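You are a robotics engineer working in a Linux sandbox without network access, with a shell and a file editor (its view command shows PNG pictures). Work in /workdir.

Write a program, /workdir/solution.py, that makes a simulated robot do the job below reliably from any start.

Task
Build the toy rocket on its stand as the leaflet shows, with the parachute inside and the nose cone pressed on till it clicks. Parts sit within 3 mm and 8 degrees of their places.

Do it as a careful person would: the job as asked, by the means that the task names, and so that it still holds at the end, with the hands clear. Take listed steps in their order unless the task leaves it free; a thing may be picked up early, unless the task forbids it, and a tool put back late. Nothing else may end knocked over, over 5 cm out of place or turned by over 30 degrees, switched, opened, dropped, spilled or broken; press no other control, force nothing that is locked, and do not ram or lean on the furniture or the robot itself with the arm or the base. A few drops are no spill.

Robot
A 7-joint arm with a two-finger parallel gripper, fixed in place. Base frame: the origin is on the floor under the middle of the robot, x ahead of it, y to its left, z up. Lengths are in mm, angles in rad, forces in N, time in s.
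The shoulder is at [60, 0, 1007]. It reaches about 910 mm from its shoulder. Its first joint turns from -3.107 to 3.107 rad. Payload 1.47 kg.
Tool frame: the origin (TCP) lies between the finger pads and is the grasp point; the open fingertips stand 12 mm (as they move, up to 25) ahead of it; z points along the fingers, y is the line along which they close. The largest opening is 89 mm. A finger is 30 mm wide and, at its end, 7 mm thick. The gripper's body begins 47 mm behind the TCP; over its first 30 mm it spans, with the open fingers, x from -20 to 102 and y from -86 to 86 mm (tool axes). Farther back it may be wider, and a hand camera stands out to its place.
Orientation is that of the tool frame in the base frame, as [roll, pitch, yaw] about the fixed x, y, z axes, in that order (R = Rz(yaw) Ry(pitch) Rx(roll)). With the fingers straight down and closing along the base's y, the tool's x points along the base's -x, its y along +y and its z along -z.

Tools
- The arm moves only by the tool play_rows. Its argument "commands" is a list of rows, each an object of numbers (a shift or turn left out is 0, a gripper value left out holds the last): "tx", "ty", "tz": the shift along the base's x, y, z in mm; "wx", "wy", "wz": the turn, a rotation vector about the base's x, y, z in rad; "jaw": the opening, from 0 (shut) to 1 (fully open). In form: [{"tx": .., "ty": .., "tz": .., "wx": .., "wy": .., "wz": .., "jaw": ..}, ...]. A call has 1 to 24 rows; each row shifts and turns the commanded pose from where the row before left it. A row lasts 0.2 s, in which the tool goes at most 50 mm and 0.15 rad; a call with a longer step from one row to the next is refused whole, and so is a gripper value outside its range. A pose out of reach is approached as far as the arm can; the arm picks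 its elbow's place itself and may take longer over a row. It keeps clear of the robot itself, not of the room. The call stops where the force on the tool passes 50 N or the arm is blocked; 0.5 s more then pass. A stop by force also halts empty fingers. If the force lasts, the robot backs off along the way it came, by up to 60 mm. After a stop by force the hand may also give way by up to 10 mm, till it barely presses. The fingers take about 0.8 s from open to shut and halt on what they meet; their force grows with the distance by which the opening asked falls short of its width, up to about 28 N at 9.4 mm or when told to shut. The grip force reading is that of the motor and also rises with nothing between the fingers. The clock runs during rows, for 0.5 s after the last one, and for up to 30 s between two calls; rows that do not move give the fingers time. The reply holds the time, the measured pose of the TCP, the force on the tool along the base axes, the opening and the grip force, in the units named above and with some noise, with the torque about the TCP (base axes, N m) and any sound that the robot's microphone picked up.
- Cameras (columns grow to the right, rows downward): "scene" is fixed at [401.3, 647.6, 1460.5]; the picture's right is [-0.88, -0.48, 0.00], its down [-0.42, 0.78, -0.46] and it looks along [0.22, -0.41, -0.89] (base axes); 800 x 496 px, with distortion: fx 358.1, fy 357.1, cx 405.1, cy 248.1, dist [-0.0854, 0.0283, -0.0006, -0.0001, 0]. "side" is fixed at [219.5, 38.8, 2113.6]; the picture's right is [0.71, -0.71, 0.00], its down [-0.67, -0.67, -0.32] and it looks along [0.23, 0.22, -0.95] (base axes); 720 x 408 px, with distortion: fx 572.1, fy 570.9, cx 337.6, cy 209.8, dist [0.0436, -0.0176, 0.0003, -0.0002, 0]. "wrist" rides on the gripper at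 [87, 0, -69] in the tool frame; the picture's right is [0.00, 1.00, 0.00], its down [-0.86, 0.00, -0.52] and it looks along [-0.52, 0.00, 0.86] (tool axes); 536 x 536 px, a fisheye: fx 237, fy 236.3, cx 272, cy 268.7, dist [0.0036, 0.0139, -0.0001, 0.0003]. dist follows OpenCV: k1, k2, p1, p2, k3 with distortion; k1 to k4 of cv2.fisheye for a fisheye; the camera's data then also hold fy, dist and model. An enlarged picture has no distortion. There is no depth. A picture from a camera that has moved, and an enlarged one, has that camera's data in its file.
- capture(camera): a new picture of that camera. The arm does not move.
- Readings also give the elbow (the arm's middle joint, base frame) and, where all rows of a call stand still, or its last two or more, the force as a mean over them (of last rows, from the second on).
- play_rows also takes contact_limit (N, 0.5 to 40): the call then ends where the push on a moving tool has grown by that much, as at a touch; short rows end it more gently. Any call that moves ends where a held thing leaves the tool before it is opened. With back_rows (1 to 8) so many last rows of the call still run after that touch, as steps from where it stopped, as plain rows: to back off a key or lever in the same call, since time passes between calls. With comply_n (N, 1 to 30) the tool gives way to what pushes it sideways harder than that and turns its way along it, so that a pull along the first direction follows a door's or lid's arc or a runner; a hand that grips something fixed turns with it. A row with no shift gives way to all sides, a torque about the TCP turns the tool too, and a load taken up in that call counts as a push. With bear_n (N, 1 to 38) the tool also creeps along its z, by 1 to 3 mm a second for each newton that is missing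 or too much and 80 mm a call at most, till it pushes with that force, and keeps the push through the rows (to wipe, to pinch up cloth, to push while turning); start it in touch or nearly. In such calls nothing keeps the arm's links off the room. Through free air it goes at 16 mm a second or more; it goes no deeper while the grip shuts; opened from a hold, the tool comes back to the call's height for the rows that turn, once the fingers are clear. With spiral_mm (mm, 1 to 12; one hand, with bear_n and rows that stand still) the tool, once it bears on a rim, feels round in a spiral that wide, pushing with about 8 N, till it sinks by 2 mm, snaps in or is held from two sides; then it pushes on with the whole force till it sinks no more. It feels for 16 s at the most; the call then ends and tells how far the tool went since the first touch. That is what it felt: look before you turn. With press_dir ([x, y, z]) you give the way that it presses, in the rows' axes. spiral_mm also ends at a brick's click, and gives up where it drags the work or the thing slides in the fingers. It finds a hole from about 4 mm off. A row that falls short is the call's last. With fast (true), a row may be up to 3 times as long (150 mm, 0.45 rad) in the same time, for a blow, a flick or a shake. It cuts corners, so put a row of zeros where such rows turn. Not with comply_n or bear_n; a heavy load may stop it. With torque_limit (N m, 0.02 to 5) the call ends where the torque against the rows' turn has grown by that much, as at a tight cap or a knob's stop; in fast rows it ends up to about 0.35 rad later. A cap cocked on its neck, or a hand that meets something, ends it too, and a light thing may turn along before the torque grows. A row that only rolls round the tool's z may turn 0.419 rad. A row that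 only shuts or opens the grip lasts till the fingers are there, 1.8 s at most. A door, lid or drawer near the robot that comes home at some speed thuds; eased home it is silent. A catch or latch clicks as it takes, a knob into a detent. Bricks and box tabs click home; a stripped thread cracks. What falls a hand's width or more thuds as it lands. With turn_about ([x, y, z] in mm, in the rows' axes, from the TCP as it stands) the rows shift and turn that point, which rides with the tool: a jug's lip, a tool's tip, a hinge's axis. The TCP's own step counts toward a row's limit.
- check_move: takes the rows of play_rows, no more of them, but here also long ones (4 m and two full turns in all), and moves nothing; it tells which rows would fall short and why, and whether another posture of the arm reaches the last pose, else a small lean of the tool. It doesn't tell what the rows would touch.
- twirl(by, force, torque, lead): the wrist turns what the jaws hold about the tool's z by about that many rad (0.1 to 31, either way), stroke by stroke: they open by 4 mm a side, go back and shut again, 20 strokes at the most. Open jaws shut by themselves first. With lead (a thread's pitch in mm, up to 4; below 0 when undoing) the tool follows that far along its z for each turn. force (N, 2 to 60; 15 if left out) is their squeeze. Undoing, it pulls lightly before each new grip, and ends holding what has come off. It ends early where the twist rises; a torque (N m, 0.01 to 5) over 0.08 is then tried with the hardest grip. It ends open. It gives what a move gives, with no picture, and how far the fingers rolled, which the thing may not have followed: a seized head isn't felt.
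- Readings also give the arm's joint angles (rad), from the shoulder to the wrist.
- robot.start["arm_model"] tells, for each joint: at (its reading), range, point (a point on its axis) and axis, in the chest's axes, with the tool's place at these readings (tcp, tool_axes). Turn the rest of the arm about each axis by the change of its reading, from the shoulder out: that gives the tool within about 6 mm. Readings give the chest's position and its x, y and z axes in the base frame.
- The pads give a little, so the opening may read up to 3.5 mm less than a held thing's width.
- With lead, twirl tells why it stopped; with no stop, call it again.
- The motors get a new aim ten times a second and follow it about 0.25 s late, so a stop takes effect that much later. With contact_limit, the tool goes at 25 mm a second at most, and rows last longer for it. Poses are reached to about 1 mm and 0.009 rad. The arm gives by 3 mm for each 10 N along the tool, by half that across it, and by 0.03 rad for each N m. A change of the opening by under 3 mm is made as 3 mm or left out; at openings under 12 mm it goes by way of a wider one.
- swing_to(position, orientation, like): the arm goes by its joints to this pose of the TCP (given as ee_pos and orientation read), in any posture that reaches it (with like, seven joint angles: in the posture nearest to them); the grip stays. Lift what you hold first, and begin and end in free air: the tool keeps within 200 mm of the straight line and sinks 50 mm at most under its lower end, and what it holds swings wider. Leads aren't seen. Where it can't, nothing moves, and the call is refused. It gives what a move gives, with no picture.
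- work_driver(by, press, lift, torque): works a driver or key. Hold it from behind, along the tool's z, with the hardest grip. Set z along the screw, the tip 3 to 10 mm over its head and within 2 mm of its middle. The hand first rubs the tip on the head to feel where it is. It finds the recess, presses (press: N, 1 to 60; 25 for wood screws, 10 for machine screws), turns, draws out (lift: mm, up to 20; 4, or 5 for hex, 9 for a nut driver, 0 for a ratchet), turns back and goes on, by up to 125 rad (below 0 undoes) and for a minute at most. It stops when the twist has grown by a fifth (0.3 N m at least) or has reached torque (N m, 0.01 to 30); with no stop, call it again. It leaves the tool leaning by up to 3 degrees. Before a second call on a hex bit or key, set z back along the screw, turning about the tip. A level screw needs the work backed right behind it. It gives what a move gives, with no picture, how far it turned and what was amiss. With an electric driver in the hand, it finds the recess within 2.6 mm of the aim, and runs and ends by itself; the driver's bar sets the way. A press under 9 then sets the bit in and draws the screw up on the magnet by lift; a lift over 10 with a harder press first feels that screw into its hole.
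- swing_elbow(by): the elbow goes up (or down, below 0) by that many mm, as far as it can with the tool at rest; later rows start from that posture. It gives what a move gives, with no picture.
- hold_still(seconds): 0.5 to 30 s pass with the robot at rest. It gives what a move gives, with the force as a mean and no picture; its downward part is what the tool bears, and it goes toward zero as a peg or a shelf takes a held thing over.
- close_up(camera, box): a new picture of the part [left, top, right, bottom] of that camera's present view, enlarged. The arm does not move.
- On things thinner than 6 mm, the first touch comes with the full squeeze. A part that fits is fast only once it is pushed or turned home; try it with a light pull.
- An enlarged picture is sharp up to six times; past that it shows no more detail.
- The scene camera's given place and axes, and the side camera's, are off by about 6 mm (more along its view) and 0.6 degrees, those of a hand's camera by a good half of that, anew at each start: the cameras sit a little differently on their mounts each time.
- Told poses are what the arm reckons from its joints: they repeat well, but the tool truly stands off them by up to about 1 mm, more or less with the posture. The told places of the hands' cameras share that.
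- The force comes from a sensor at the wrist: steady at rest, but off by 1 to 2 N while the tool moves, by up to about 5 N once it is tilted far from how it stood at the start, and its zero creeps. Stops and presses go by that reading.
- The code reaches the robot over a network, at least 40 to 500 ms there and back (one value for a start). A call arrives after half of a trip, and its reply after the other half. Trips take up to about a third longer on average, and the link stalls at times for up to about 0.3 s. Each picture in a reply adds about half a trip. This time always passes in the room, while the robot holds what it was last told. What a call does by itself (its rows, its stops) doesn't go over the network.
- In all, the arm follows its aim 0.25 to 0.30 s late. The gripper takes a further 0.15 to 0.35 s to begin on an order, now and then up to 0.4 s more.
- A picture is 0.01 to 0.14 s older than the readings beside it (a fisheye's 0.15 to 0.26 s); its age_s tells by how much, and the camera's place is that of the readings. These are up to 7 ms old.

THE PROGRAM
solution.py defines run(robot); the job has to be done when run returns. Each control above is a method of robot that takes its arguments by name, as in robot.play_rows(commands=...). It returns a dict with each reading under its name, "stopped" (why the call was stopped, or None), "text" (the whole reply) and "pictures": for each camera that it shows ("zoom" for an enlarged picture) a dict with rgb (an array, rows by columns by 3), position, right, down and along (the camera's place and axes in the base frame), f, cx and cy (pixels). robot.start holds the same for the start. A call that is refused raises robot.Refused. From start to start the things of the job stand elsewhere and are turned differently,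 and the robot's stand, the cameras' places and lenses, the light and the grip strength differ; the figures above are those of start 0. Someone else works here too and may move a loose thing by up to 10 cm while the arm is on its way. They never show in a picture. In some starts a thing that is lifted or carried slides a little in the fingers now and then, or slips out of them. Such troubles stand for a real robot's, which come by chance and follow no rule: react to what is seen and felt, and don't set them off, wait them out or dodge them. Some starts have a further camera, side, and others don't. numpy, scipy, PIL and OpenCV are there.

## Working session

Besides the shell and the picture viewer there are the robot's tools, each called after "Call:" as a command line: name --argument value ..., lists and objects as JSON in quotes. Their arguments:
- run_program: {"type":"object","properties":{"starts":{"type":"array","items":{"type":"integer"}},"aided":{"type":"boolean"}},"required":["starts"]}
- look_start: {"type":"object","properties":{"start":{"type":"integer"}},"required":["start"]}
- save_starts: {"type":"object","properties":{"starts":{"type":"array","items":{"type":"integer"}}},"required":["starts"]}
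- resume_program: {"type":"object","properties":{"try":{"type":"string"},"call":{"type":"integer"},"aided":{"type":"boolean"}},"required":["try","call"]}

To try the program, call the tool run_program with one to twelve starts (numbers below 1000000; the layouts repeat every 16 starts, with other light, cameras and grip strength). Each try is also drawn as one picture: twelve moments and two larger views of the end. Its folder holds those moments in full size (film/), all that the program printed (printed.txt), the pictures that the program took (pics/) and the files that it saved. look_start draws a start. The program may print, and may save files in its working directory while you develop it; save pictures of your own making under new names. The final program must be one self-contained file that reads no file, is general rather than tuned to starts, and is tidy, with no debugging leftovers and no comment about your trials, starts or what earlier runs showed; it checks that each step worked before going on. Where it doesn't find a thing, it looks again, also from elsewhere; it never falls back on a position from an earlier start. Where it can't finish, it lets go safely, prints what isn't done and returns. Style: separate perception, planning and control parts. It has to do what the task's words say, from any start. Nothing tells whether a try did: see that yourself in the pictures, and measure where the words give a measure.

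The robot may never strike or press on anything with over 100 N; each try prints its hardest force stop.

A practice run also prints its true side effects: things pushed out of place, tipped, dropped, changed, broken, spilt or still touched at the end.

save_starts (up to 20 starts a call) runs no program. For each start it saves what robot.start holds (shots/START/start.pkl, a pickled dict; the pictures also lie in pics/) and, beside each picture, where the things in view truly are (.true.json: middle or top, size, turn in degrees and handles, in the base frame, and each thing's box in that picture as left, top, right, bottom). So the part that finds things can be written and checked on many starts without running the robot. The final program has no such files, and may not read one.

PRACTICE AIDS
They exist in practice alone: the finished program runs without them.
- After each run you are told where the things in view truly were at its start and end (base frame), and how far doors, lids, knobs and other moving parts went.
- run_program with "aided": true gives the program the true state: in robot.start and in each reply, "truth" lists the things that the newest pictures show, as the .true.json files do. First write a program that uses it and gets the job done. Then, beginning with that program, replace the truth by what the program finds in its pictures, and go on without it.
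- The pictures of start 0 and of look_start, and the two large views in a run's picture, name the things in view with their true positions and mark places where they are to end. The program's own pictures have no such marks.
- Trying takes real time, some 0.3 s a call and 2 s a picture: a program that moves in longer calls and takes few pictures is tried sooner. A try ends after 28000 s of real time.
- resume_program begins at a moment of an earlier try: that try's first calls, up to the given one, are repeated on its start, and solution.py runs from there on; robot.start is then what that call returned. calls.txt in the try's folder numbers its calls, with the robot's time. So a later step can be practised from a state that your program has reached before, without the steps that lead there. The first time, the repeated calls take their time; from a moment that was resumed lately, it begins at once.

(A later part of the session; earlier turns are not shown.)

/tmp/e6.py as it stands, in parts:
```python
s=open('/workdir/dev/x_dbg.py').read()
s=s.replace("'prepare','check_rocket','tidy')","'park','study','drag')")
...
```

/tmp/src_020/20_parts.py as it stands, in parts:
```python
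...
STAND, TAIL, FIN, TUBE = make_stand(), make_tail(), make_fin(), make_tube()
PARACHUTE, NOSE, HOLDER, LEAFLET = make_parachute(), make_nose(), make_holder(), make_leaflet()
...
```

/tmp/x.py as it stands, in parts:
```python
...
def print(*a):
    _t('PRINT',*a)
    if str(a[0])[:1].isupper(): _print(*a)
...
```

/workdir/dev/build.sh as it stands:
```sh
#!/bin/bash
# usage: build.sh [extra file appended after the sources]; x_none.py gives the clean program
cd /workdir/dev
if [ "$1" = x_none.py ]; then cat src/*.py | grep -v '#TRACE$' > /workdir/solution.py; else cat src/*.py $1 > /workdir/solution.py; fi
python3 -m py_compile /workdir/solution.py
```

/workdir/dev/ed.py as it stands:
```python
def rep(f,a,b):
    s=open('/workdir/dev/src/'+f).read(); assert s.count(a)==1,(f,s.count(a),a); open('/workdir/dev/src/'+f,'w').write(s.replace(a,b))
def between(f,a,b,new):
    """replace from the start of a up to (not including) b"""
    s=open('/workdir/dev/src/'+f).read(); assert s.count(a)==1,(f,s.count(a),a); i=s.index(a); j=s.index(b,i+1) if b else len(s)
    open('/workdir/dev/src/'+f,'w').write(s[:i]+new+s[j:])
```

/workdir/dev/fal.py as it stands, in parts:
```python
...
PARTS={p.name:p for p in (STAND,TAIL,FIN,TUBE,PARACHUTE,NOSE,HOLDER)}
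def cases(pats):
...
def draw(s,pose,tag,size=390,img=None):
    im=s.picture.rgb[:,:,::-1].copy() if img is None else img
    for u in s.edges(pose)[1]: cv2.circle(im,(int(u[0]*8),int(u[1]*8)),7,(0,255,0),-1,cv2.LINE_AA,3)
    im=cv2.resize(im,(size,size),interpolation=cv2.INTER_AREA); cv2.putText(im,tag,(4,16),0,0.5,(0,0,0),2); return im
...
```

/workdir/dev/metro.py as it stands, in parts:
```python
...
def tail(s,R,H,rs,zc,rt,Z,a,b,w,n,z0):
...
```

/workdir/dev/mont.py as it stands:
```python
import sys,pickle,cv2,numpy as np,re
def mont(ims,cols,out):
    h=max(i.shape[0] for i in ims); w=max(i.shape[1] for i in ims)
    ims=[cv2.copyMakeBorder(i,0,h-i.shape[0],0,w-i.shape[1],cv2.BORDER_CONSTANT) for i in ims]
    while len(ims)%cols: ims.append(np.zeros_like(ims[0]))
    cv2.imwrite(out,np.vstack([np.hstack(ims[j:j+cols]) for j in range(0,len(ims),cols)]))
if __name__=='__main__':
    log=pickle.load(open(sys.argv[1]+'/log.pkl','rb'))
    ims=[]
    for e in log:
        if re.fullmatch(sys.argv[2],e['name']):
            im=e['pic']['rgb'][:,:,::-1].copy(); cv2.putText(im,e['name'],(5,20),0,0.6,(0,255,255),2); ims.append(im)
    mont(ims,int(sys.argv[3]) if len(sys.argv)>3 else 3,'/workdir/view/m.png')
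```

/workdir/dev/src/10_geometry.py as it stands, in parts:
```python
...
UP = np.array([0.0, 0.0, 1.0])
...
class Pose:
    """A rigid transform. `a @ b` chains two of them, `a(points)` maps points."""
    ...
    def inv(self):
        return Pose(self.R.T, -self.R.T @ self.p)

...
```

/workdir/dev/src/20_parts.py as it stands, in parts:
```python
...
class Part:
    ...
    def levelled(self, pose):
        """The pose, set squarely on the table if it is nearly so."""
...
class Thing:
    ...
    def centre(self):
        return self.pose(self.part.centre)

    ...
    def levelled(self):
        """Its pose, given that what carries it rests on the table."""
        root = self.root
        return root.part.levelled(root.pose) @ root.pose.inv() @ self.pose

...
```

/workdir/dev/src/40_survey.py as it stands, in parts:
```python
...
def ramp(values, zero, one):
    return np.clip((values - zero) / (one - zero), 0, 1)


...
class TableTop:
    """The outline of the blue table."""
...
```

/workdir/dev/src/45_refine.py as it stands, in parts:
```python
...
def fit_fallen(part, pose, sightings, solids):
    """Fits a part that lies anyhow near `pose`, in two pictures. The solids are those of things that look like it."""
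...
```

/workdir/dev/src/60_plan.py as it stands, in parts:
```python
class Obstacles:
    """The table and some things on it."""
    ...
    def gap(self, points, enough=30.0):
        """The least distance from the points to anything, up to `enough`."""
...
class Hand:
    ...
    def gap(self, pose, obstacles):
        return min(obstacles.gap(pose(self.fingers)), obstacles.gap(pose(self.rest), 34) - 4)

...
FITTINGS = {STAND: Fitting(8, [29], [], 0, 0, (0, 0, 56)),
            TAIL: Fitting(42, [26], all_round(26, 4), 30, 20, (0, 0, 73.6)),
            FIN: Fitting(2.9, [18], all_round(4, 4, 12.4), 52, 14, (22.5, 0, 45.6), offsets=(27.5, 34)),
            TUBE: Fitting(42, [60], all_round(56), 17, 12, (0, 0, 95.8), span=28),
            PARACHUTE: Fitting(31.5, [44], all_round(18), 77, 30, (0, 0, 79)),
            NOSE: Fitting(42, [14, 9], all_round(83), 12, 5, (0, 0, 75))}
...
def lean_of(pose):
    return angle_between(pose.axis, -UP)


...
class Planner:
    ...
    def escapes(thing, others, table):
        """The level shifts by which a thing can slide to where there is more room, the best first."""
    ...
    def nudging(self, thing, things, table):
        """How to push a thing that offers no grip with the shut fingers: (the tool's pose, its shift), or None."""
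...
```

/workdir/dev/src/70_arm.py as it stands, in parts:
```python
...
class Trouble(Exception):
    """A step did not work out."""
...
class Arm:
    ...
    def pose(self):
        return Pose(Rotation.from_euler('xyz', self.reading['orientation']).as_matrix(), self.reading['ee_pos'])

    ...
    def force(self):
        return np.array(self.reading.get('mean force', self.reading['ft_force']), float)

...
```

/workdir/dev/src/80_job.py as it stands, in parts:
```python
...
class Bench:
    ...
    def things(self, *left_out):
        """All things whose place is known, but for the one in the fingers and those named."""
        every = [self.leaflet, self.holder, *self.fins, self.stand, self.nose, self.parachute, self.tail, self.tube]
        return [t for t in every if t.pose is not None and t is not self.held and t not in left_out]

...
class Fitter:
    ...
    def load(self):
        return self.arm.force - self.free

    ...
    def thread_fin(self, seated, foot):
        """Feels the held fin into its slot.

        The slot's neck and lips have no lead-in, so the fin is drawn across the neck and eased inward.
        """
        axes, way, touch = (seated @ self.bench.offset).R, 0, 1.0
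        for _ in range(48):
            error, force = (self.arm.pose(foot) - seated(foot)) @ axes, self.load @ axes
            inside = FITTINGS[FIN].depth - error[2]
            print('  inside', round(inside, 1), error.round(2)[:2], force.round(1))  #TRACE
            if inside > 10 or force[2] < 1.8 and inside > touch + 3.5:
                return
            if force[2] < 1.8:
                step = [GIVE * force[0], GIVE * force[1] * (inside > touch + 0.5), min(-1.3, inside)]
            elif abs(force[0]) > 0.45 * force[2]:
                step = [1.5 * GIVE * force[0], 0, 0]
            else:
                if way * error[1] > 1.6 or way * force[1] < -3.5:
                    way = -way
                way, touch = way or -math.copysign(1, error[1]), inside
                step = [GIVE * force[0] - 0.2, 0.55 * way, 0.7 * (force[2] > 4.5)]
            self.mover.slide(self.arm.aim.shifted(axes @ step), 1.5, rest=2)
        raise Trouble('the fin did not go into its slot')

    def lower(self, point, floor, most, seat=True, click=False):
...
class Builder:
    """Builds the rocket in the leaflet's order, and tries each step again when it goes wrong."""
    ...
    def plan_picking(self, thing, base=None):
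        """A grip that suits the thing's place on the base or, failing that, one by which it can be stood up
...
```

```bash
cd /workdir; python3 - <<'E'
import re
for run,o in (('037_start104','o023'),('037_start116','o045'),('043_start9','o501')):
    L=open(f'runs/{run}/trace.txt').read().split('\n'); i=[k for k,l in enumerate(L) if f'held {o}' in l][0]; print(run,L[i].strip(),'|',L[i+1].strip()[:100]); out=[]
    for l in L[i:]:
        m=re.match(r'PRINT   inside (\S+) \[(.*?)\] \[(.*?)\]',l)
        if m: out.append('%s (%s) F%s'%(m[1],','.join('%.1f'%float(x) for x in m[2].split()),','.join('%.1f'%float(x) for x in m[3].split())))
        elif l.startswith('PRINT'): break
    print(' | '.join(out[:26])); print('  ...',' | '.join(out[-5:]))
E
```

```text
037_start104 held o023 fin share 0.79 slid [-0.06, 0.01, 0.02] turn [0.0, -0.001, 0.0] | fit o024 tail section share 0.97 at [653.2, 223.3, 766.7] yaw 40.4 axis [-0.0, -0.0, 1.0] moved [0.1
-2.6 (0.1,0.2) F0.0,0.0,0.0 | -0.7 (0.2,0.4) F0.2,-0.3,0.5 | -0.3 (-0.4,0.8) F0.9,-0.3,2.6 | 0.0 (-0.7,-0.1) F-0.0,0.2,2.1 | 0.1 (-0.5,-0.5) F-0.7,1.0,2.2 | 0.2 (-0.5,-0.6) F-0.8,1.3,2.3 | -0.0 (-0.7,-0.9) F0.2,1.9,2.7 | 0.3 (-0.8,-1.7) F0.3,2.2,2.5 | 0.4 (-0.9,-1.7) F0.6,2.4,2.5 | 0.4 (-1.0,-1.7) F0.0,1.4,0.9 | 1.2 (-1.1,-1.7) F1.8,0.2,2.5 | 1.3 (-1.0,-1.6) F1.6,0.3,2.4 | 1.4 (-1.0,-1.6) F1.3,0.6,2.3 | 1.5 (-0.9,-1.5) F1.2,0.7,2.1 | 1.7 (-0.6,-1.4) F-1.4,1.5,1.1 | 2.1 (-0.9,-1.3) F0.6,0.5,3.0 | 2.3 (-0.8,-1.4) F0.5,0.6,3.0 | 2.5 (-0.6,-1.1) F-1.2,0.2,1.9 | 2.8 (-1.0,-0.7) F0.0,-0.1,2.7 | 2.9 (-1.0,-0.1) F0.6,-0.4,2.9 | 3.0 (-1.1,0.0) F0.2,-0.1,2.6 | 2.9 (-0.9,0.2) F1.4,-1.0,3.2 | 3.0 (-1.0,0.2) F1.6,-1.2,3.2 | 3.1 (-0.9,0.4) F1.5,-1.1,3.1 | 3.1 (-0.9,0.6) F-0.4,-1.8,0.8 | 3.5 (-1.1,1.2) F1.6,-2.0,2.8
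  ... 5.4 (-0.9,-1.6) F0.9,2.9,2.5 | 5.5 (-0.9,-1.5) F2.5,1.8,3.1 | 5.6 (-0.8,-1.6) F-0.5,2.9,1.9 | 5.6 (-0.8,-1.6) F0.9,2.2,2.6 | 5.7 (-0.8,-1.6) F1.0,2.4,2.5
037_start116 held o045 fin share 0.85 slid [-1.53, -0.03, 2.05] turn [-0.0, 0.019, -0.0] | fit o046 tail section share 0.95 at [393.5, -195.1, 766.9] yaw 19.2 axis [-0.001, -0.001, 1.0] moved
-3.0 (0.3,0.1) F0.0,0.0,0.0 | -1.2 (0.8,0.3) F0.6,0.9,1.9 | -1.1 (0.7,0.1) F0.7,1.1,1.3 | -0.2 (0.8,-0.4) F0.7,0.9,1.8 | -0.1 (0.8,-0.4) F0.8,0.9,1.8 | -0.0 (0.8,-0.5) F0.9,0.8,1.6 | 0.5 (1.0,-0.7) F0.8,0.9,2.0 | 0.6 (0.9,-0.8) F0.9,0.9,1.9 | 2.1 (1.0,-1.2) F-0.1,1.1,1.3 | 2.2 (1.0,-0.9) F-0.0,-0.2,3.3 | 2.2 (1.0,-1.0) F0.5,0.9,1.8 | 2.2 (1.1,-1.1) F0.1,0.4,4.6 | 2.3 (1.1,-1.4) F0.6,1.9,2.7 | 2.2 (1.0,-1.5) F0.5,1.6,2.9 | 2.2 (0.9,-1.6) F0.7,2.2,2.4 | 2.2 (1.0,-1.8) F0.7,1.9,2.5 | 2.2 (0.9,-1.8) F0.4,1.1,2.7 | 2.1 (0.7,-1.6) F1.5,0.4,2.7 | 2.1 (0.8,-1.8) F0.7,0.8,2.7 | 2.2 (1.0,-1.3) F0.1,-0.4,3.2 | 2.1 (1.1,-0.8) F1.4,-0.9,3.2 | 2.1 (1.0,-0.6) F1.3,-0.3,3.1 | 2.1 (1.0,-0.4) F1.7,-1.3,3.1 | 2.2 (1.1,-0.3) F0.2,-0.9,3.5 | 2.3 (1.0,-0.1) F1.3,-1.5,3.6 | 3.0 (0.8,1.3) F1.1,-1.4,2.6
  ... 5.8 (1.4,1.4) F0.4,0.3,2.0 | 6.0 (1.4,1.2) F0.4,0.0,1.9 | 6.1 (1.2,0.9) F1.4,0.6,0.9 | 6.6 (1.3,0.7) F0.7,0.6,2.1 | 6.8 (1.1,0.3) F0.5,0.6,2.2
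043_start9 held o501 fin share 0.67 slid [-0.17, 0.0, 0.17] turn [-0.0, 0.004, -0.0] | fit o502 tail section share 0.96 at [593.5, 229.2, 766.7] yaw 18.1 axis [-0.0, 0.0, 1.0] moved [0.5,
-3.7 (0.1,-0.2) F0.0,0.0,0.0 | -1.9 (-0.6,-0.5) F-0.6,1.0,3.2 | -1.8 (-0.7,-0.4) F-0.3,-0.5,3.1 | -1.7 (-0.7,-0.4) F-0.3,-0.5,3.0 | -1.7 (-0.6,-0.3) F-0.3,-0.9,2.9 | -0.9 (-1.1,1.0) F0.3,-1.1,2.9 | -0.5 (-1.3,1.7) F-0.0,-1.6,2.8 | -0.4 (-1.3,1.7) F-0.1,-1.6,2.7 | -0.4 (-1.5,1.6) F-0.3,-1.0,1.0 | 0.1 (-1.6,0.4) F0.2,-0.2,2.7 | 0.2 (-1.7,0.4) F0.2,-0.1,2.3 | 0.5 (-1.6,0.2) F0.5,0.7,2.5 | 0.6 (-1.6,0.1) F0.6,0.6,2.3 | 0.9 (-1.5,-0.1) F0.7,1.2,2.6 | 1.0 (-1.8,-0.9) F0.9,2.2,3.3 | 1.1 (-1.8,-1.1) F0.9,1.7,3.0 | 1.2 (-1.8,-1.2) F0.8,2.7,2.9 | 1.3 (-1.8,-1.3) F0.8,2.6,2.9 | 1.5 (-1.6,-1.6) F0.8,3.1,3.1 | 1.7 (-1.6,-1.8) F0.8,5.2,3.7 | 1.7 (-1.7,-1.8) F1.6,3.3,3.3 | 1.8 (-1.6,-1.9) F0.7,3.4,3.3 | 1.9 (-1.6,-1.9) F0.8,3.4,3.1 | 2.0 (-1.6,-1.7) F0.9,2.1,2.2 | 2.0 (-1.7,-1.7) F1.9,1.9,1.7 | 2.2 (-1.6,-1.5) F1.2,2.8,3.0
  ... 4.4 (-1.6,-0.1) F1.8,0.8,3.0 | 4.5 (-1.5,-0.0) F1.7,0.1,2.5 | 4.6 (-1.5,-0.0) F1.5,0.0,2.3 | 4.7 (-1.5,-0.0) F1.3,0.1,2.2 | 4.8 (-1.4,-0.1) F-0.0,0.5,2.4
```

```bash
cd /workdir/dev; python3 - <<'E'
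from ed import *
rep('80_job.py','''so the fin is drawn across the neck and eased inward.
        """
        axes, way, touch = (seated @ self.bench.offset).R, 0, 1.0
''','''so the fin is drawn across the neck and eased inward.
        A fin that binds is in once it has gone on some way from where it first bore.
        """
        axes, way, touch, bore = (seated @ self.bench.offset).R, 0, 1.0, 5.0
''')
rep('80_job.py','''            if inside > 10 or force[2] < 1.8 and inside > touch + 3.5:
                return
''','''            bore = bore if force[2] < 1.8 else min(bore, inside)
            if inside > bore + 5 or force[2] < 1.8 and inside > touch + 3.5:
                return
''')
rep('80_job.py','''        raise Trouble('the fin did not go into its slot')
''','''        if inside < bore + 3:
            raise Trouble('the fin did not go into its slot')
''')
E
python3 - <<'E'
import glob,re,numpy as np,pickle
# how far did recorded threadings advance past their first bearing while still stuck (later needing a sideways search)?
rows=[]
for f in sorted(glob.glob('/workdir/runs/0[2-4]*/trace.txt')):
    seq=[]
    for l in open(f):
        m=re.match(r'PRINT   inside (\S+) \[(.*?)\] \[(.*?)\]',l)
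        if m: seq.append((float(m[1]),float(m[3].split()[2])))
        elif seq and (l.startswith('PRINT') or l.startswith('>>')):
            c=[a for a,b in seq if b>=1.8]
            if c and len(seq)>14:
                b=min(c); k=[i for i,(a,_) in enumerate(seq) if a>b+5]
                rows.append((f[14:-10],len(seq),'first %.1f'%b,'end +%.1f'%(seq[-1][0]-b),'new at',k[0] if k else None,'FAIL' if 'did not' in l else ''))
            seq=[]
print(' | '.join(' '.join(map(str,r)) for r in rows if '028_start9' not in r[0])); print([r[3] for r in rows if '028_start9' in r[0]])
for k in (0,1): print(len(pickle.load(open(f'/tmp/fal3_{k}.pkl','rb'))))
E
```

```text
020_start7 24 first 1.8 end +7.4 new at 21  | 021_start2 36 first -0.3 end +0.1 new at None FAIL | 021_start2 32 first -1.5 end +7.8 new at 29  | 025_start34 33 first 1.9 end +3.9 new at None  | 025_start38 29 first 1.1 end +7.0 new at 28  | 027_start49 48 first -1.8 end +3.9 new at None FAIL | 031_start56 39 first 2.5 end +7.0 new at 37  | 032_start70 21 first 1.0 end +5.5 new at 20  | 032_start71 16 first 2.1 end +4.7 new at None  | 032_start74 17 first 0.1 end +4.0 new at None  | 033_start78 30 first 0.3 end +4.6 new at None  | 033_start79 23 first -0.7 end +5.9 new at 22  | 033_start82 28 first 2.7 end +8.4 new at 25  | 033_start85 21 first 0.6 end +4.6 new at None  | 037_start101 21 first 0.8 end +4.9 new at None  | 037_start102 24 first -1.0 end +3.8 new at None  | 037_start104 48 first -0.3 end +6.0 new at 35 FAIL | 037_start107 21 first 0.6 end +5.5 new at 20  | 037_start108 15 first 1.7 end +4.3 new at None  | 037_start108 18 first -2.8 end +4.6 new at None  | 037_start116 48 first -1.2 end +8.0 new at 29 FAIL | 037_start116 48 first 3.8 end +12.0 new at 30 FAIL | 037_start97 25 first -0.4 end +5.3 new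 at 24  | 037_start97 32 first 1.2 end +7.3 new at 30  | 043_start1 25 first 2.2 end +5.9 new at 24  | 043_start1 20 first 0.4 end +4.7 new at None  | 043_start10 15 first 2.5 end +4.4 new at None  | 043_start9 23 first -0.9 end +4.4 new at None  | 043_start9 48 first -3.5 end +3.7 new at None FAIL | 043_start9 48 first -1.9 end +6.7 new at 33 FAIL
['end +0.3', 'end +0.2', 'end +0.3', 'end +0.6', 'end +0.7', 'end +0.3', 'end +0.3', 'end +0.3', 'end +0.3', 'end +0.4', 'end +0.4', 'end +0.2', 'end +0.3', 'end +0.3']
30
30
```

```bash
cd /workdir/dev; cat > t_lean.py <<'E'
from fal import *
PARTS['leaflet']=LEAFLET
def plan(run,nview,nfal,drop=()):
    v=pickle.load(open(f'/workdir/runs/{run}/o{nview:03d}.pkl','rb')); d=next(cases([f'{run}:{nfal}']))
    p,sh=fit_fallen(FIN,Pose(*d['pose']),d['S'],d['sol']); p=FIN.levelled(p)
    st=pickle.load(open('/workdir/shots/129/start.pkl','rb'))
    class Rb: start=st
    B=Builder(Rb); b=B.bench; b.table=TableTop.__new__(TableTop); b.table.corners=v['table']; fins=iter(b.fins)
    by={'leaflet':b.leaflet,'fin holder':b.holder,'stand':b.stand,'tail section':b.tail,'body tube':b.tube,'parachute':b.parachute,'nose cone':b.nose}
    for n,R,q in v['things']:
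        if n=='fin' and np.linalg.norm(Pose(R,q)(FIN.centre)-p(FIN.centre))<12: continue
        t=next(fins) if n=='fin' else by[n]; t.pose=Pose(R,q); t.slack=10 if n=='leaflet' else 1
        if n=='fin': t.base=b.tail if q[2]>765 else b.holder if abs(q[2]-752)<1 else None
    b.tail.base=b.stand; b.tail.place=FITTINGS[TAIL].places[0]
    for f in b.fins:
        if f.base is b.tail: f.place=b.tail.pose.inv()@f.pose
    f=next(fins); f.pose=p; f.slack=1; t=time.time()
    print(run,'share %.2f'%sh,p(FIN.centre).round(),[(x.part.name[:4],x.centre.round()[:2].tolist()) for x in b.things(f) if np.linalg.norm(x.centre-f.centre)<130])
    g=B.plan_picking(f,b.tail); print('  grip',g and (g.width,g.by_edges,round(math.degrees(lean_of(p@g.open)))),'%.0fs'%(time.time()-t)); t=time.time()
    print('  gap',Obstacles(b.things(f)).gap(p(FIN.skin)+4*UP),'escapes',[s.round().tolist() for s in B.planner.escapes(f,b.things(f),b.table)[:4]])
    n=B.planner.nudging(f,b.things(),b.table); print('  nudge',n and (n[0].p.round(),n[1].round()),'%.0fs'%(time.time()-t))
    return B,f
if __name__=='__main__':
    plan(sys.argv[1],int(sys.argv[2]),int(sys.argv[3]))
E
grep -n "  view" ../runs/043_start5/trace.txt | tail -2 | cut -c1-40; grep -n "  view" ../runs/043_start9/trace.txt | sed -n 7,10p | cut -c1-40; python3 t_lean.py 043_start5 $(grep "  view" ../runs/043_start5/trace.txt | tail -1 | cut -c9-11 | sed 's/^0*//') 130; python3 t_lean.py 043_start9 24 25
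```

```text
1145:  view o189 fin h 0.88/0.4 fin 0.83
1155:  view o191 fin h 0.88/0.4 fin 0.84
31:  view o008 stand 0.91/1.0 nose  0.82
39:  view o010 fin h 0.88/0.7 stand 0.84
46:  view o012 stand 0.95/0.8 nose  0.80
91:  view o019 fin h 0.87/0.8 stand 0.84
043_start9 share 0.80 [757.  77. 776.] [('fin ', [769.0, 24.0]), ('fin', [763.0, -29.0]), ('fin', [721.0, 44.0]), ('fin', [778.0, 76.0])]
  grip None 8s
  gap -0.30219440499262085 escapes [[-71.0, 71.0, 0.0], [-95.0, 55.0, 0.0], [-116.0, 31.0, 0.0], [-50.0, 87.0, 0.0]]
  nudge (array([768.,  36., 786.]), array([-52.,  90.,   0.])) 4sTraceback (most recent call last):
  File "/workdir/dev/t_lean.py", line 24, in <module>
    plan(sys.argv[1],int(sys.argv[2]),int(sys.argv[3]))
    ~~~~^^^^^^^^^^^^^^^^^^^^^^^^^^^^^^^^^^^^^^^^^^^^^^^
  File "/workdir/dev/t_lean.py", line 17, in plan
    f=next(fins); f.pose=p; f.slack=1; t=time.time()
StopIteration
```

```bash
cd /workdir/dev; sed -i 's/p(FIN.centre))<12: continue/p(FIN.centre))<21: continue/' t_lean.py; python3 t_lean.py 043_start5 191 130
```

```text
043_start5 share 0.76 [709. 283. 762.] []
  grip (np.float64(47.5), True, 5) 2s
  gap -5.915201107617147 escapes [[-35.0, -61.0, 0.0], [-42.0, -42.0, 0.0], [-21.0, -77.0, 0.0], [-0.0, -90.0, 0.0]]
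  nudge None 10s
```

```bash
sleep 570; python3 -c "
import pickle
for k in (0,1): d=pickle.load(open(f'/tmp/fal3_{k}.pkl','rb')); print(len(d),list(d)[-1])"
```

```text
93 029_start5/o369
92 029_start5/o327
```

```bash
sleep 575
```

```text
(no output)
```

```bash
cd /workdir/dev; cat /tmp/f0.txt /tmp/f1.txt; cat > t_sel.py <<'E'
from fal import *
D={**pickle.load(open('/tmp/fal3_0.pkl','rb')),**pickle.load(open('/tmp/fal3_1.pkl','rb'))}
print(len(D),'time',np.percentile([d['t'] for d in D.values()],[10,50,90]).round())
sh=np.array([d['sh'] for d in D.values()]); osh=np.array([d['osh'] for d in D.values()]); B=[0,.01,.4,.5,.55,.6,.65,.7,.75,.8,1.01]
print('new',np.histogram(sh,B)[0]); print('old',np.histogram(osh,B)[0])
print('worse/different:',[(k,round(d['osh'],2),round(d['sh'],2),round(d['dif'])) for k,d in sorted(D.items()) if d['osh']>.6 and d['dif']>3.5 and d['sh']<d['osh']+.05])
print('mid:',[(k[:3]+'/'+k[9:].replace('/o',':'),round(d['sh'],2),round(max([f['sh'] for f in d['fits'] if f['cov']>4000 and f['low']>-8 and f['outside']>.25]+[0]),2)) for k,d in sorted(D.items()) if .45<d['sh']<.7])
print('low, but a good one exists:',[(k[:3]+'/'+k[9:].replace('/o',':'),round(d['sh'],2),round(m,2)) for k,d in sorted(D.items()) for m in [max([f['sh'] for f in d['fits'] if f['cov']>4000 and f['low']>-8 and f['outside']>.25]+[0])] if d['sh']<=.45 and m>.6])
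E
python3 t_sel.py
```

```text
303 time [18. 21. 26.]
new [  1  42   3   1   1   6  11  28  35 175]
old [  0 100  19   5   1   6  12  20  21 119]
worse/different: [('022_start3/o041', 0.69, 0.74, 4)]
mid: [('022/3:033', 0.69, 0.69), ('024/14:050', 0.59, 0.59), ('025/36:033', 0.66, 0.66), ('025/36:066', 0.62, 0.69), ('025/37:037', 0.67, 0.69), ('028/10:043', 0.65, 0.65), ('028/10:058', 0.65, 0.65), ('028/10:064', 0.7, 0.7), ('028/10:096', 0.7, 0.7), ('028/10:111', 0.68, 0.68), ('028/9:057', 0.54, 0.54), ('031/61:036', 0.64, 0.64), ('043/10:024', 0.67, 0.67), ('043/10:104', 0.64, 0.64), ('043/10:111', 0.63, 0.63), ('043/14:046', 0.69, 0.69), ('043/9:085', 0.62, 0.62), ('043/9:413', 0.68, 0.68), ('043/9:429', 0.7, 0.7)]
low, but a good one exists: [('021/2:046', 0.4, 0.8), ('021/2:060', 0.42, 0.86)]
```

```bash
cd /workdir/dev; cat > t_sel2.py <<'E'
from fal import *
D={**pickle.load(open('/tmp/fal3_0.pkl','rb')),**pickle.load(open('/tmp/fal3_1.pkl','rb'))}
for k,d in sorted(D.items()):
    F=[f for f in d['fits'] if f['low']>-8 and f['outside']>.25]
    if not F: continue
    s=np.array([f['sh'] for f in F]); c=np.array([f['cov'] for f in F]); m=s+.8*c/max(c.max(),1000)
    a=np.argmax(m); b=np.argmax(m+.4*ramp(s,.55,.75))
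    dif=np.linalg.norm(Pose(F[a]['R'],F[a]['p'])(FIN.corners)-Pose(F[b]['R'],F[b]['p'])(FIN.corners),axis=1).max()
    if dif>3 and (c[b]>4000 or c[a]>4000): print(k,'%.2f %d -> %.2f %d dif %.0f'%(s[a],c[a],s[b],c[b],dif))
ims=[]
for k in '025_start36:33 025_start36:66 025_start37:37 031_start61:36 043_start10:104 043_start9:85 043_start9:413 022_start3:33'.split():
    d=next(cases([k])); e=D['%s/o%03d'%(k.split(':')[0],int(k.split(':')[1]))]
    ims+=[draw(s,Pose(*e['new']),d['name']+' %.2f'%e['sh'],300) for s in d['S']]
mont(ims,4,'/workdir/view/m.png')
E
python3 t_sel2.py
```

```text
021_start2/o046 0.40 48366 -> 0.80 4092 dif 19
021_start2/o060 0.42 40833 -> 0.86 10863 dif 73
```

View /workdir/view/m.png

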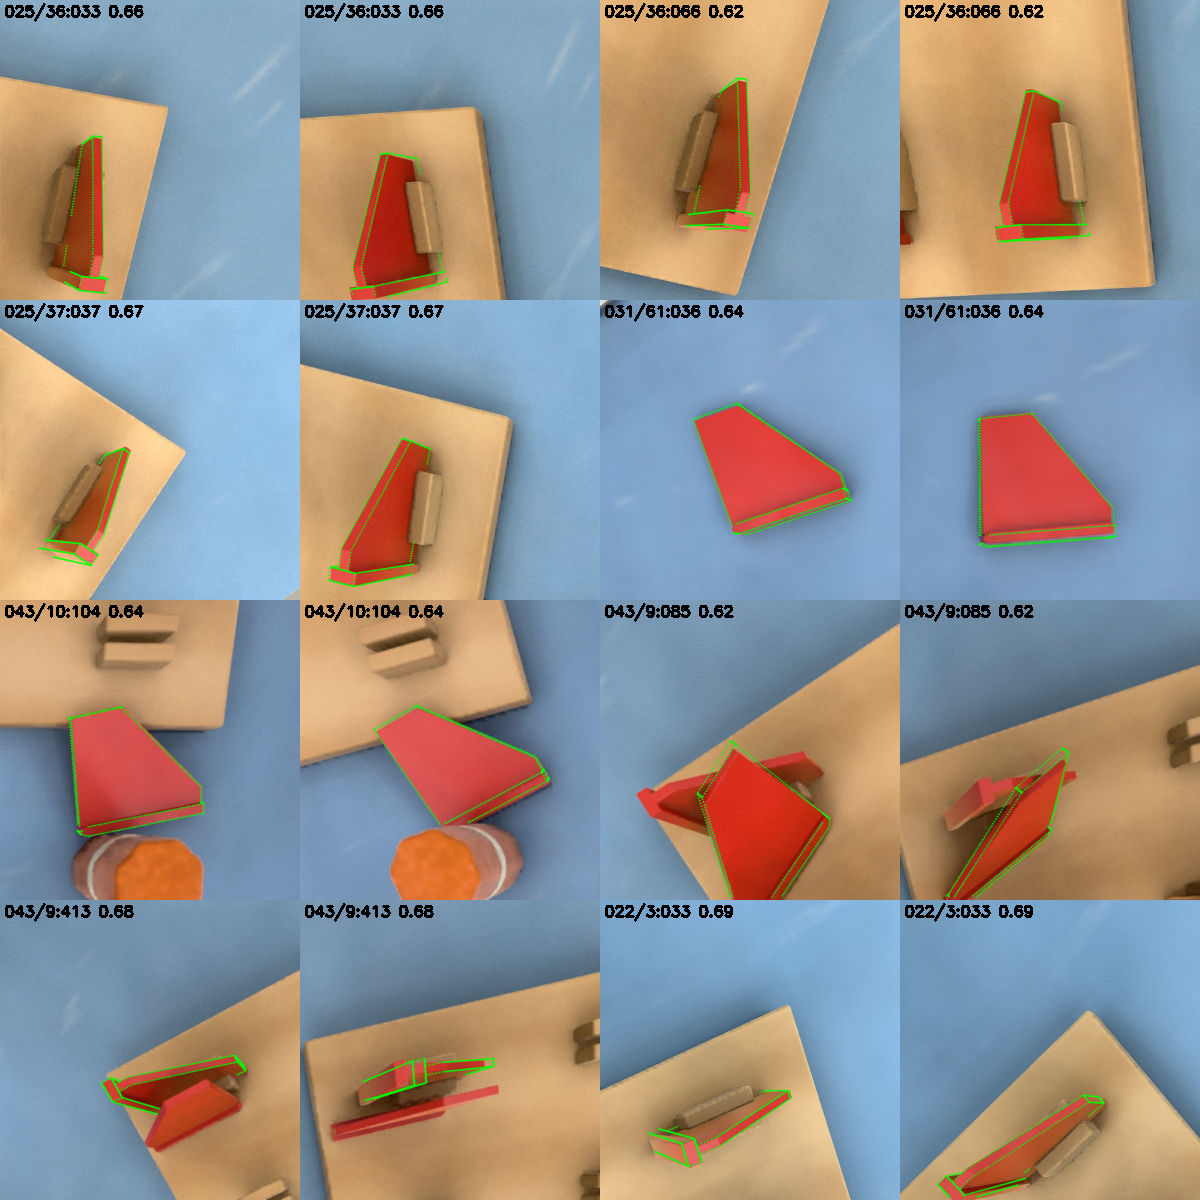

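```bash
cd /workdir/dev; cat x_dbg.py x_drop.py > /tmp/x.py; cat >> /tmp/x.py <<'E'
_DROPS={'fin':1}; _STOP_AFTER='fin'
E
bash build.sh /tmp/x.py; awk 'length>120' src/*.py | wc -l; mkdir -p bak/src_044; cp src/*.py bak/src_044/
```

```text
0
```

Call:
run_program --starts '[5,9,2,4,7,12]' --aided true

```text
start 5: the program ran to its end; ended at 1420 s after 687 calls; force stops 0; side effects: none; picture: runs/044_start5/film.png
truly, at the start (base frame, mm): rocket stand middle [474.0, 331.0, 768.0], turned -142.0 degrees; tail section middle [383.0, 604.0, 776.0], turned 114.0 degrees; rocket fin middle [516.0, 25.0, 778.0], turned -25.0 degrees; rocket fin middle [542.0, 83.0, 778.0], turned -25.0 degrees; rocket fin middle [592.0, -10.0, 778.0], turned -25.0 degrees; rocket fin middle [619.0, 49.0, 778.0], turned -25.0 degrees; body tube middle [407.0, 464.0, 787.0], turned 100.0 degrees; rolled parachute middle [662.0, 252.0, 771.0], turned 134.0 degrees; nose cone middle [365.0, 262.0, 759.0], turned 131.0 degrees; fin holder middle [566.0, 37.0, 752.0], turned -25.0 degrees
truly, at the end (base frame, mm): rocket stand middle [474.0, 331.0, 768.0], turned -142.0 degrees; tail section middle [474.0, 331.0, 802.0], turned 129.0 degrees; rocket fin middle [502.0, 354.0, 796.0], turned 39.0 degrees; rocket fin middle [496.0, 303.0, 796.0], turned -51.0 degrees; rocket fin middle [451.0, 360.0, 796.0], turned 129.0 degrees; rocket fin middle [446.0, 308.0, 795.0], turned -141.0 degrees; body tube middle [407.0, 464.0, 787.0], turned 100.0 degrees; rolled parachute middle [662.0, 252.0, 771.0], turned 134.0 degrees; nose cone middle [365.0, 262.0, 759.0], turned 131.0 degrees; leaflet middle [655.0, 480.0, 873.0], turned -47.0 degrees; fin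 holder middle [566.0, 37.0, 752.0], turned -24.0 degrees
Trying again: the fin was DROPPED
Trying again: the fin was DROPPED
Trying again: the fin was DROPPED
Trying again: the fin was DROPPED
Not fitted: body tube, parachute, nose cone

start 9: the program ran to its end; ended at 2887 s after 1193 calls; force stops 0; side effects: none; picture: runs/044_start9/film.png
truly, at the start (base frame, mm): rocket stand middle [598.0, 228.0, 768.0], turned -166.0 degrees; tail section middle [311.0, 374.0, 776.0], turned 8.0 degrees; rocket fin middle [722.0, 44.0, 778.0], turned -60.0 degrees; rocket fin middle [777.0, 76.0, 778.0], turned -60.0 degrees; rocket fin middle [763.0, -29.0, 778.0], turned -60.0 degrees; rocket fin middle [819.0, 3.0, 778.0], turned -60.0 degrees; body tube middle [357.0, 438.0, 787.0], turned -126.0 degrees; rolled parachute middle [492.0, 553.0, 771.0], turned 12.0 degrees; nose cone middle [511.0, 361.0, 759.0], turned -85.0 degrees
truly, at the end (base frame, mm): rocket stand middle [597.0, 227.0, 768.0], turned -166.0 degrees; tail section middle [597.0, 227.0, 802.0], turned 14.0 degrees; rocket fin middle [562.0, 218.0, 795.0], turned -166.0 degrees; rocket fin middle [632.0, 236.0, 795.0], turned 14.0 degrees; rocket fin middle [606.0, 192.0, 795.0], turned -76.0 degrees; rocket fin middle [588.0, 262.0, 795.0], turned 104.0 degrees; body tube middle [357.0, 438.0, 787.0], turned -126.0 degrees; rolled parachute middle [492.0, 553.0, 771.0], turned 12.0 degrees; nose cone middle [511.0, 361.0, 759.0], turned -85.0 degrees
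Trying again: the fin was DROPPED
Trying again: the fin was DROPPED
Trying again: the fin slipped out of the fingers
Trying again: the fin was DROPPED
Trying again: the fingers did not close on the fin
Trying again: the fingers did not close on the fin
Trying again: the fingers did not close on the fin
Trying again: the fingers did not close on the fin
Trying again: the fingers did not close on the fin
Trying again: the fingers did not close on the fin
Trying again: the fingers did not close on the fin
Trying again: the fin was DROPPED
Trying again: the fin is not where it was
Trying again: the fin is not where it was
Trying again: the fin could not be gripped where it was
Trying again: the fin slipped out of the fingers
Trying again: the fin could not be gripped where it was
Trying again: the fin could not be gripped where it was
Trying again: the fin could not be gripped where it was
Trying again: the fin could not be gripped where it was
Trying again: the fin could not be gripped where it was
Trying again: the fin could not be gripped where it was
Trying again: the fin could not be gripped where it was
Trying again: the fin could not be gripped where it was
Trying again: the fingers did not close on the fin
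Trying again: the fin did not go into its slot
Not fitted: body tube, parachute, nose cone

start 2: the program ran to its end; ended at 1110 s after 591 calls; force stops 0; side effects: none; picture: runs/044_start2/film.png
truly, at the start (base frame, mm): rocket stand middle [443.0, 303.0, 768.0], turned 43.0 degrees; tail section middle [256.0, 251.0, 776.0], turned 65.0 degrees; rocket fin middle [614.0, 217.0, 778.0], turned -17.0 degrees; rocket fin middle [633.0, 279.0, 778.0], turned -17.0 degrees; rocket fin middle [694.0, 192.0, 778.0], turned -17.0 degrees; rocket fin middle [713.0, 253.0, 778.0], turned -17.0 degrees; body tube middle [328.0, 528.0, 787.0], turned -157.0 degrees; rolled parachute middle [299.0, 461.0, 771.0], turned -3.0 degrees; nose cone middle [216.0, 375.0, 759.0], turned -51.0 degrees
truly, at the end (base frame, mm): rocket stand middle [443.0, 303.0, 768.0], turned 43.0 degrees; tail section middle [443.0, 303.0, 802.0], turned 42.0 degrees; rocket fin middle [467.0, 276.0, 796.0], turned -48.0 degrees; rocket fin middle [419.0, 330.0, 796.0], turned 132.0 degrees; rocket fin middle [470.0, 327.0, 796.0], turned 42.0 degrees; rocket fin middle [416.0, 279.0, 795.0], turned -138.0 degrees; body tube middle [328.0, 528.0, 787.0], turned -157.0 degrees; rolled parachute middle [299.0, 461.0, 771.0], turned -3.0 degrees; nose cone middle [216.0, 375.0, 759.0], turned -51.0 degrees; fin holder middle [662.0, 235.0, 752.0], turned -17.0 degrees
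Trying again: the fin was DROPPED
Trying again: the fin was DROPPED
Trying again: the fin was DROPPED
Trying again: the fin was DROPPED
Trying again: the fin could not be gripped where it was
Not fitted: body tube, parachute, nose cone

start 4: the program ran to its end; ended at 1271 s after 726 calls; force stops 0; side effects: none; picture: runs/044_start4/film.png
truly, at the start (base frame, mm): rocket stand middle [393.0, -195.0, 768.0], turned -71.0 degrees; tail section middle [361.0, -52.0, 776.0], turned -68.0 degrees; rocket fin middle [443.0, -475.0, 778.0], turned -56.0 degrees; rocket fin middle [496.0, -439.0, 778.0], turned -56.0 degrees; rocket fin middle [489.0, -544.0, 778.0], turned -56.0 degrees; rocket fin middle [543.0, -509.0, 778.0], turned -56.0 degrees; body tube middle [568.0, -165.0, 787.0], turned 9.0 degrees; rolled parachute middle [525.0, 22.0, 771.0], turned -4.0 degrees; nose cone middle [610.0, -40.0, 760.0], turned 84.0 degrees; leaflet middle [814.0, -119.0, 873.0], turned -90.0 degrees
truly, at the end (base frame, mm): rocket stand middle [393.0, -195.0, 768.0], turned -71.0 degrees; tail section middle [393.0, -195.0, 802.0], turned 109.0 degrees; rocket fin middle [428.0, -183.0, 796.0], turned 19.0 degrees; rocket fin middle [359.0, -206.0, 795.0], turned -161.0 degrees; rocket fin middle [405.0, -230.0, 796.0], turned -71.0 degrees; rocket fin middle [382.0, -160.0, 796.0], turned 109.0 degrees; body tube middle [568.0, -165.0, 787.0], turned 9.0 degrees; rolled parachute middle [525.0, 22.0, 771.0], turned -4.0 degrees; nose cone middle [610.0, -40.0, 760.0], turned 84.0 degrees
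Trying again: the tail section slipped out of the fingers
Trying again: the tail section is not where it was
Trying again: the tail section slipped out of the fingers
Trying again: the fin was DROPPED
Trying again: the fin was DROPPED
Trying again: the fin was DROPPED
Trying again: the fin was DROPPED
Not fitted: body tube, parachute, nose cone

start 7: the program ran to its end; ended at 270 s after 145 calls; force stops 0; side effects: none; picture: runs/044_start7/film.png
truly, at the start (base frame, mm): rocket stand middle [587.0, 165.0, 768.0], turned -86.0 degrees; tail section middle [544.0, 9.0, 776.0], turned 71.0 degrees; rocket fin middle [647.0, -25.0, 778.0], turned -44.0 degrees; rocket fin middle [691.0, 21.0, 778.0], turned -44.0 degrees; rocket fin middle [708.0, -83.0, 778.0], turned -44.0 degrees; rocket fin middle [752.0, -37.0, 778.0], turned -44.0 degrees; body tube middle [469.0, 344.0, 787.0], turned 5.0 degrees; rolled parachute middle [378.0, 217.0, 771.0], turned -100.0 degrees; nose cone middle [648.0, 343.0, 759.0], turned 42.0 degrees; fin holder middle [699.0, -30.0, 752.0], turned -44.0 degrees
truly, at the end (base frame, mm): rocket stand middle [587.0, 165.0, 768.0], turned -86.0 degrees; tail section middle [587.0, 165.0, 802.0], turned 95.0 degrees; rocket fin middle [647.0, -26.0, 778.0], turned -44.0 degrees; rocket fin middle [691.0, 21.0, 778.0], turned -44.0 degrees; rocket fin middle [708.0, -83.0, 778.0], turned -44.0 degrees; rocket fin middle [286.0, 318.0, 766.0], turned 145.0 degrees; body tube middle [469.0, 344.0, 787.0], turned 5.0 degrees; rolled parachute middle [378.0, 217.0, 771.0], turned -100.0 degrees; nose cone middle [648.0, 343.0, 759.0], turned 42.0 degrees
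Trying again: the fin was DROPPED
Trying again: a move was stopped: out of reach
Trying again: there is no free way
Trying again: there is no free way
Trying again: there is no free way
Trying again: there is no free way
Trying again: there is no free way
Trying again: there is no free way
Trying again: there is no free way
Trying again: there is no free way
Trying again: there is no free way
Trying again: there is no free way
Trying again: there is no free way
Trying again: there is no free way
Trying again: there is no free way
Trying again: there is no free way
Trying again: there is no free way
Trying again: there is no free way
Trying again: there is no free way
Trying again: there is no free way
Trying again: there is no free way
Trying again: there is no free way
Trying again: there is no free way
Trying again: there is no free way
Trying again: there is no free way
Trying again: there is no free way
Trying again: there is no free way
Trying again: there is no free way
Trying again: there is no free way
Giving up: there is no free way
Trying again: there is no free way
Trying again: there is no free way
Trying again: there is no free way
Trying again: there is no free way
Giving up: there is no free way
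Not fitted: fin, fin, fin, fin, body tube, parachute, nose cone

start 12: the program ran to its end; ended at 1207 s after 666 calls; force stops 0; side effects: none; picture: runs/044_start12/film.png
truly, at the start (base frame, mm): rocket stand middle [536.0, -94.0, 768.0], turned 4.0 degrees; tail section middle [346.0, 241.0, 776.0], turned -15.0 degrees; rocket fin middle [427.0, -248.0, 778.0], turned -82.0 degrees; rocket fin middle [490.0, -240.0, 778.0], turned -82.0 degrees; rocket fin middle [438.0, -332.0, 778.0], turned -82.0 degrees; rocket fin middle [502.0, -323.0, 778.0], turned -82.0 degrees; body tube middle [415.0, 182.0, 787.0], turned -30.0 degrees; rolled parachute middle [321.0, 17.0, 771.0], turned -21.0 degrees; nose cone middle [414.0, -5.0, 759.0], turned -85.0 degrees; fin holder middle [464.0, -284.0, 752.0], turned -82.0 degrees
truly, at the end (base frame, mm): rocket stand middle [536.0, -94.0, 768.0], turned 4.0 degrees; tail section middle [536.0, -94.0, 802.0], turned 3.0 degrees; rocket fin middle [573.0, -92.0, 796.0], turned 3.0 degrees; rocket fin middle [538.0, -130.0, 795.0], turned -87.0 degrees; rocket fin middle [534.0, -58.0, 795.0], turned 93.0 degrees; rocket fin middle [500.0, -96.0, 795.0], turned -177.0 degrees; body tube middle [415.0, 182.0, 787.0], turned -30.0 degrees; rolled parachute middle [321.0, 17.0, 771.0], turned -21.0 degrees; nose cone middle [421.0, 56.0, 760.0], turned 85.0 degrees; fin holder middle [463.0, -284.0, 752.0], turned -82.0 degrees; leaflet middle [780.0, -208.0, 873.0], turned -81.0 degrees
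Trying again: the fin was DROPPED
Trying again: the fin was DROPPED
Trying again: the fin was DROPPED
Trying again: the fin was DROPPED
Not fitted: body tube, parachute, nose cone
```

```bash
cd /workdir; ls dev dev/src; wc -l dev/src/*; tail -n 60 runs/044_start7/trace.txt | cut -c1-220
```

```text
dev:
bak
base0.py
build.sh
chk.py
chk_hand.py
cov.py
data.py
dry.py
dryall.sh
ed.py
fal.py
fuzz.py
fz.sh
lf.py
m1.pkl
m1.py
m2.pkl
m2.py
m3.pkl
m3.py
m4.py
m5.py
metro.py
mkworld.py
mont.py
ov.py
ovz.py
p_plate.py
pm.py
rp.py
sm.py
sm.sh
src
sv.py
svs.sh
t92.py
t93.py
t_cal.py
t_cmp.py
t_col.py
t_cov2.py
t_fal2.py
t_fal3.py
t_fin.py
t_find.py
t_h2.py
t_held.py
t_leaf.py
t_lean.py
t_pair.py
t_plan.py
t_rest.py
t_sel.py
t_sel2.py
t_slots.py
tr.sh
trace.txt
truth.py
worlds.pkl
x_129.py
x_collect.py
x_dbg.py
x_drop.py
x_move.py
x_none.py
x_nudge.py
x_stand.py
x_survey.py

dev/src:
00_head.py
10_geometry.py
20_parts.py
30_camera.py
40_survey.py
45_refine.py
50_kinematics.py
60_plan.py
70_arm.py
80_job.py
    23 dev/src/00_head.py
   191 dev/src/10_geometry.py
   270 dev/src/20_parts.py
   204 dev/src/30_camera.py
   169 dev/src/40_survey.py
   218 dev/src/45_refine.py
   108 dev/src/50_kinematics.py
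   450 dev/src/60_plan.py
   171 dev/src/70_arm.py
   776 dev/src/80_job.py
  2580 total
PRINT Trying again: there is no free way
>> advance fin tail section
>> park
>> put_down
>> travel
PRINT Trying again: there is no free way
>> advance fin tail section
>> park
>> put_down
>> travel
PRINT Trying again: there is no free way
>> advance fin tail section
>> park
>> put_down
>> travel
PRINT Trying again: there is no free way
>> advance fin tail section
>> park
>> put_down
>> travel
PRINT Trying again: there is no free way
>> advance fin tail section
>> park
>> put_down
>> travel
PRINT Trying again: there is no free way
>> advance fin tail section
>> park
>> put_down
>> travel
PRINT Trying again: there is no free way
>> advance fin tail section
>> park
>> put_down
>> travel
PRINT Giving up: there is no free way
>> park
>> put_down
>> travel
PRINT Trying again: there is no free way
>> park
>> put_down
>> travel
PRINT Trying again: there is no free way
>> park
>> put_down
>> travel
PRINT Trying again: there is no free way
>> park
>> put_down
>> travel
PRINT Trying again: there is no free way
>> park
>> put_down
>> travel
#143 t267 play_rows 24 [0.0, 0.0, -110.3] {'contact_limit': 3}  -> [300.0, 337.3, 767.6] F [-2.2, 0.6, 1.7] w 47.5 q [0.7, 1.2, 0.6, 1.1, 2.6, -1.5, -2.8] | stopped in row 24: the force on the tool changed by as much as 
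#144 t269 play_rows 1 [0.0, 0.0, 0.0]  [0.6475225225225225] -> [300.0, 337.3, 767.6] F [-2.3, 0.6, 1.3] w 57.6 q [0.7, 1.2, 0.6, 1.1, 2.6, -1.5, -2.8] | 
#145 t270 play_rows 5 [13.7, 19.4, 38.2]   -> [313.1, 356.8, 806.7] F [-2.2, 0.9, 1.0] w 57.6 q [0.9, 1.2, 0.2, 0.9, 3.0, -1.7, -3.1] | 
PRINT Giving up: there is no free way
PRINT Not fitted: fin, fin, fin, fin, body tube, parachute, nose cone
```

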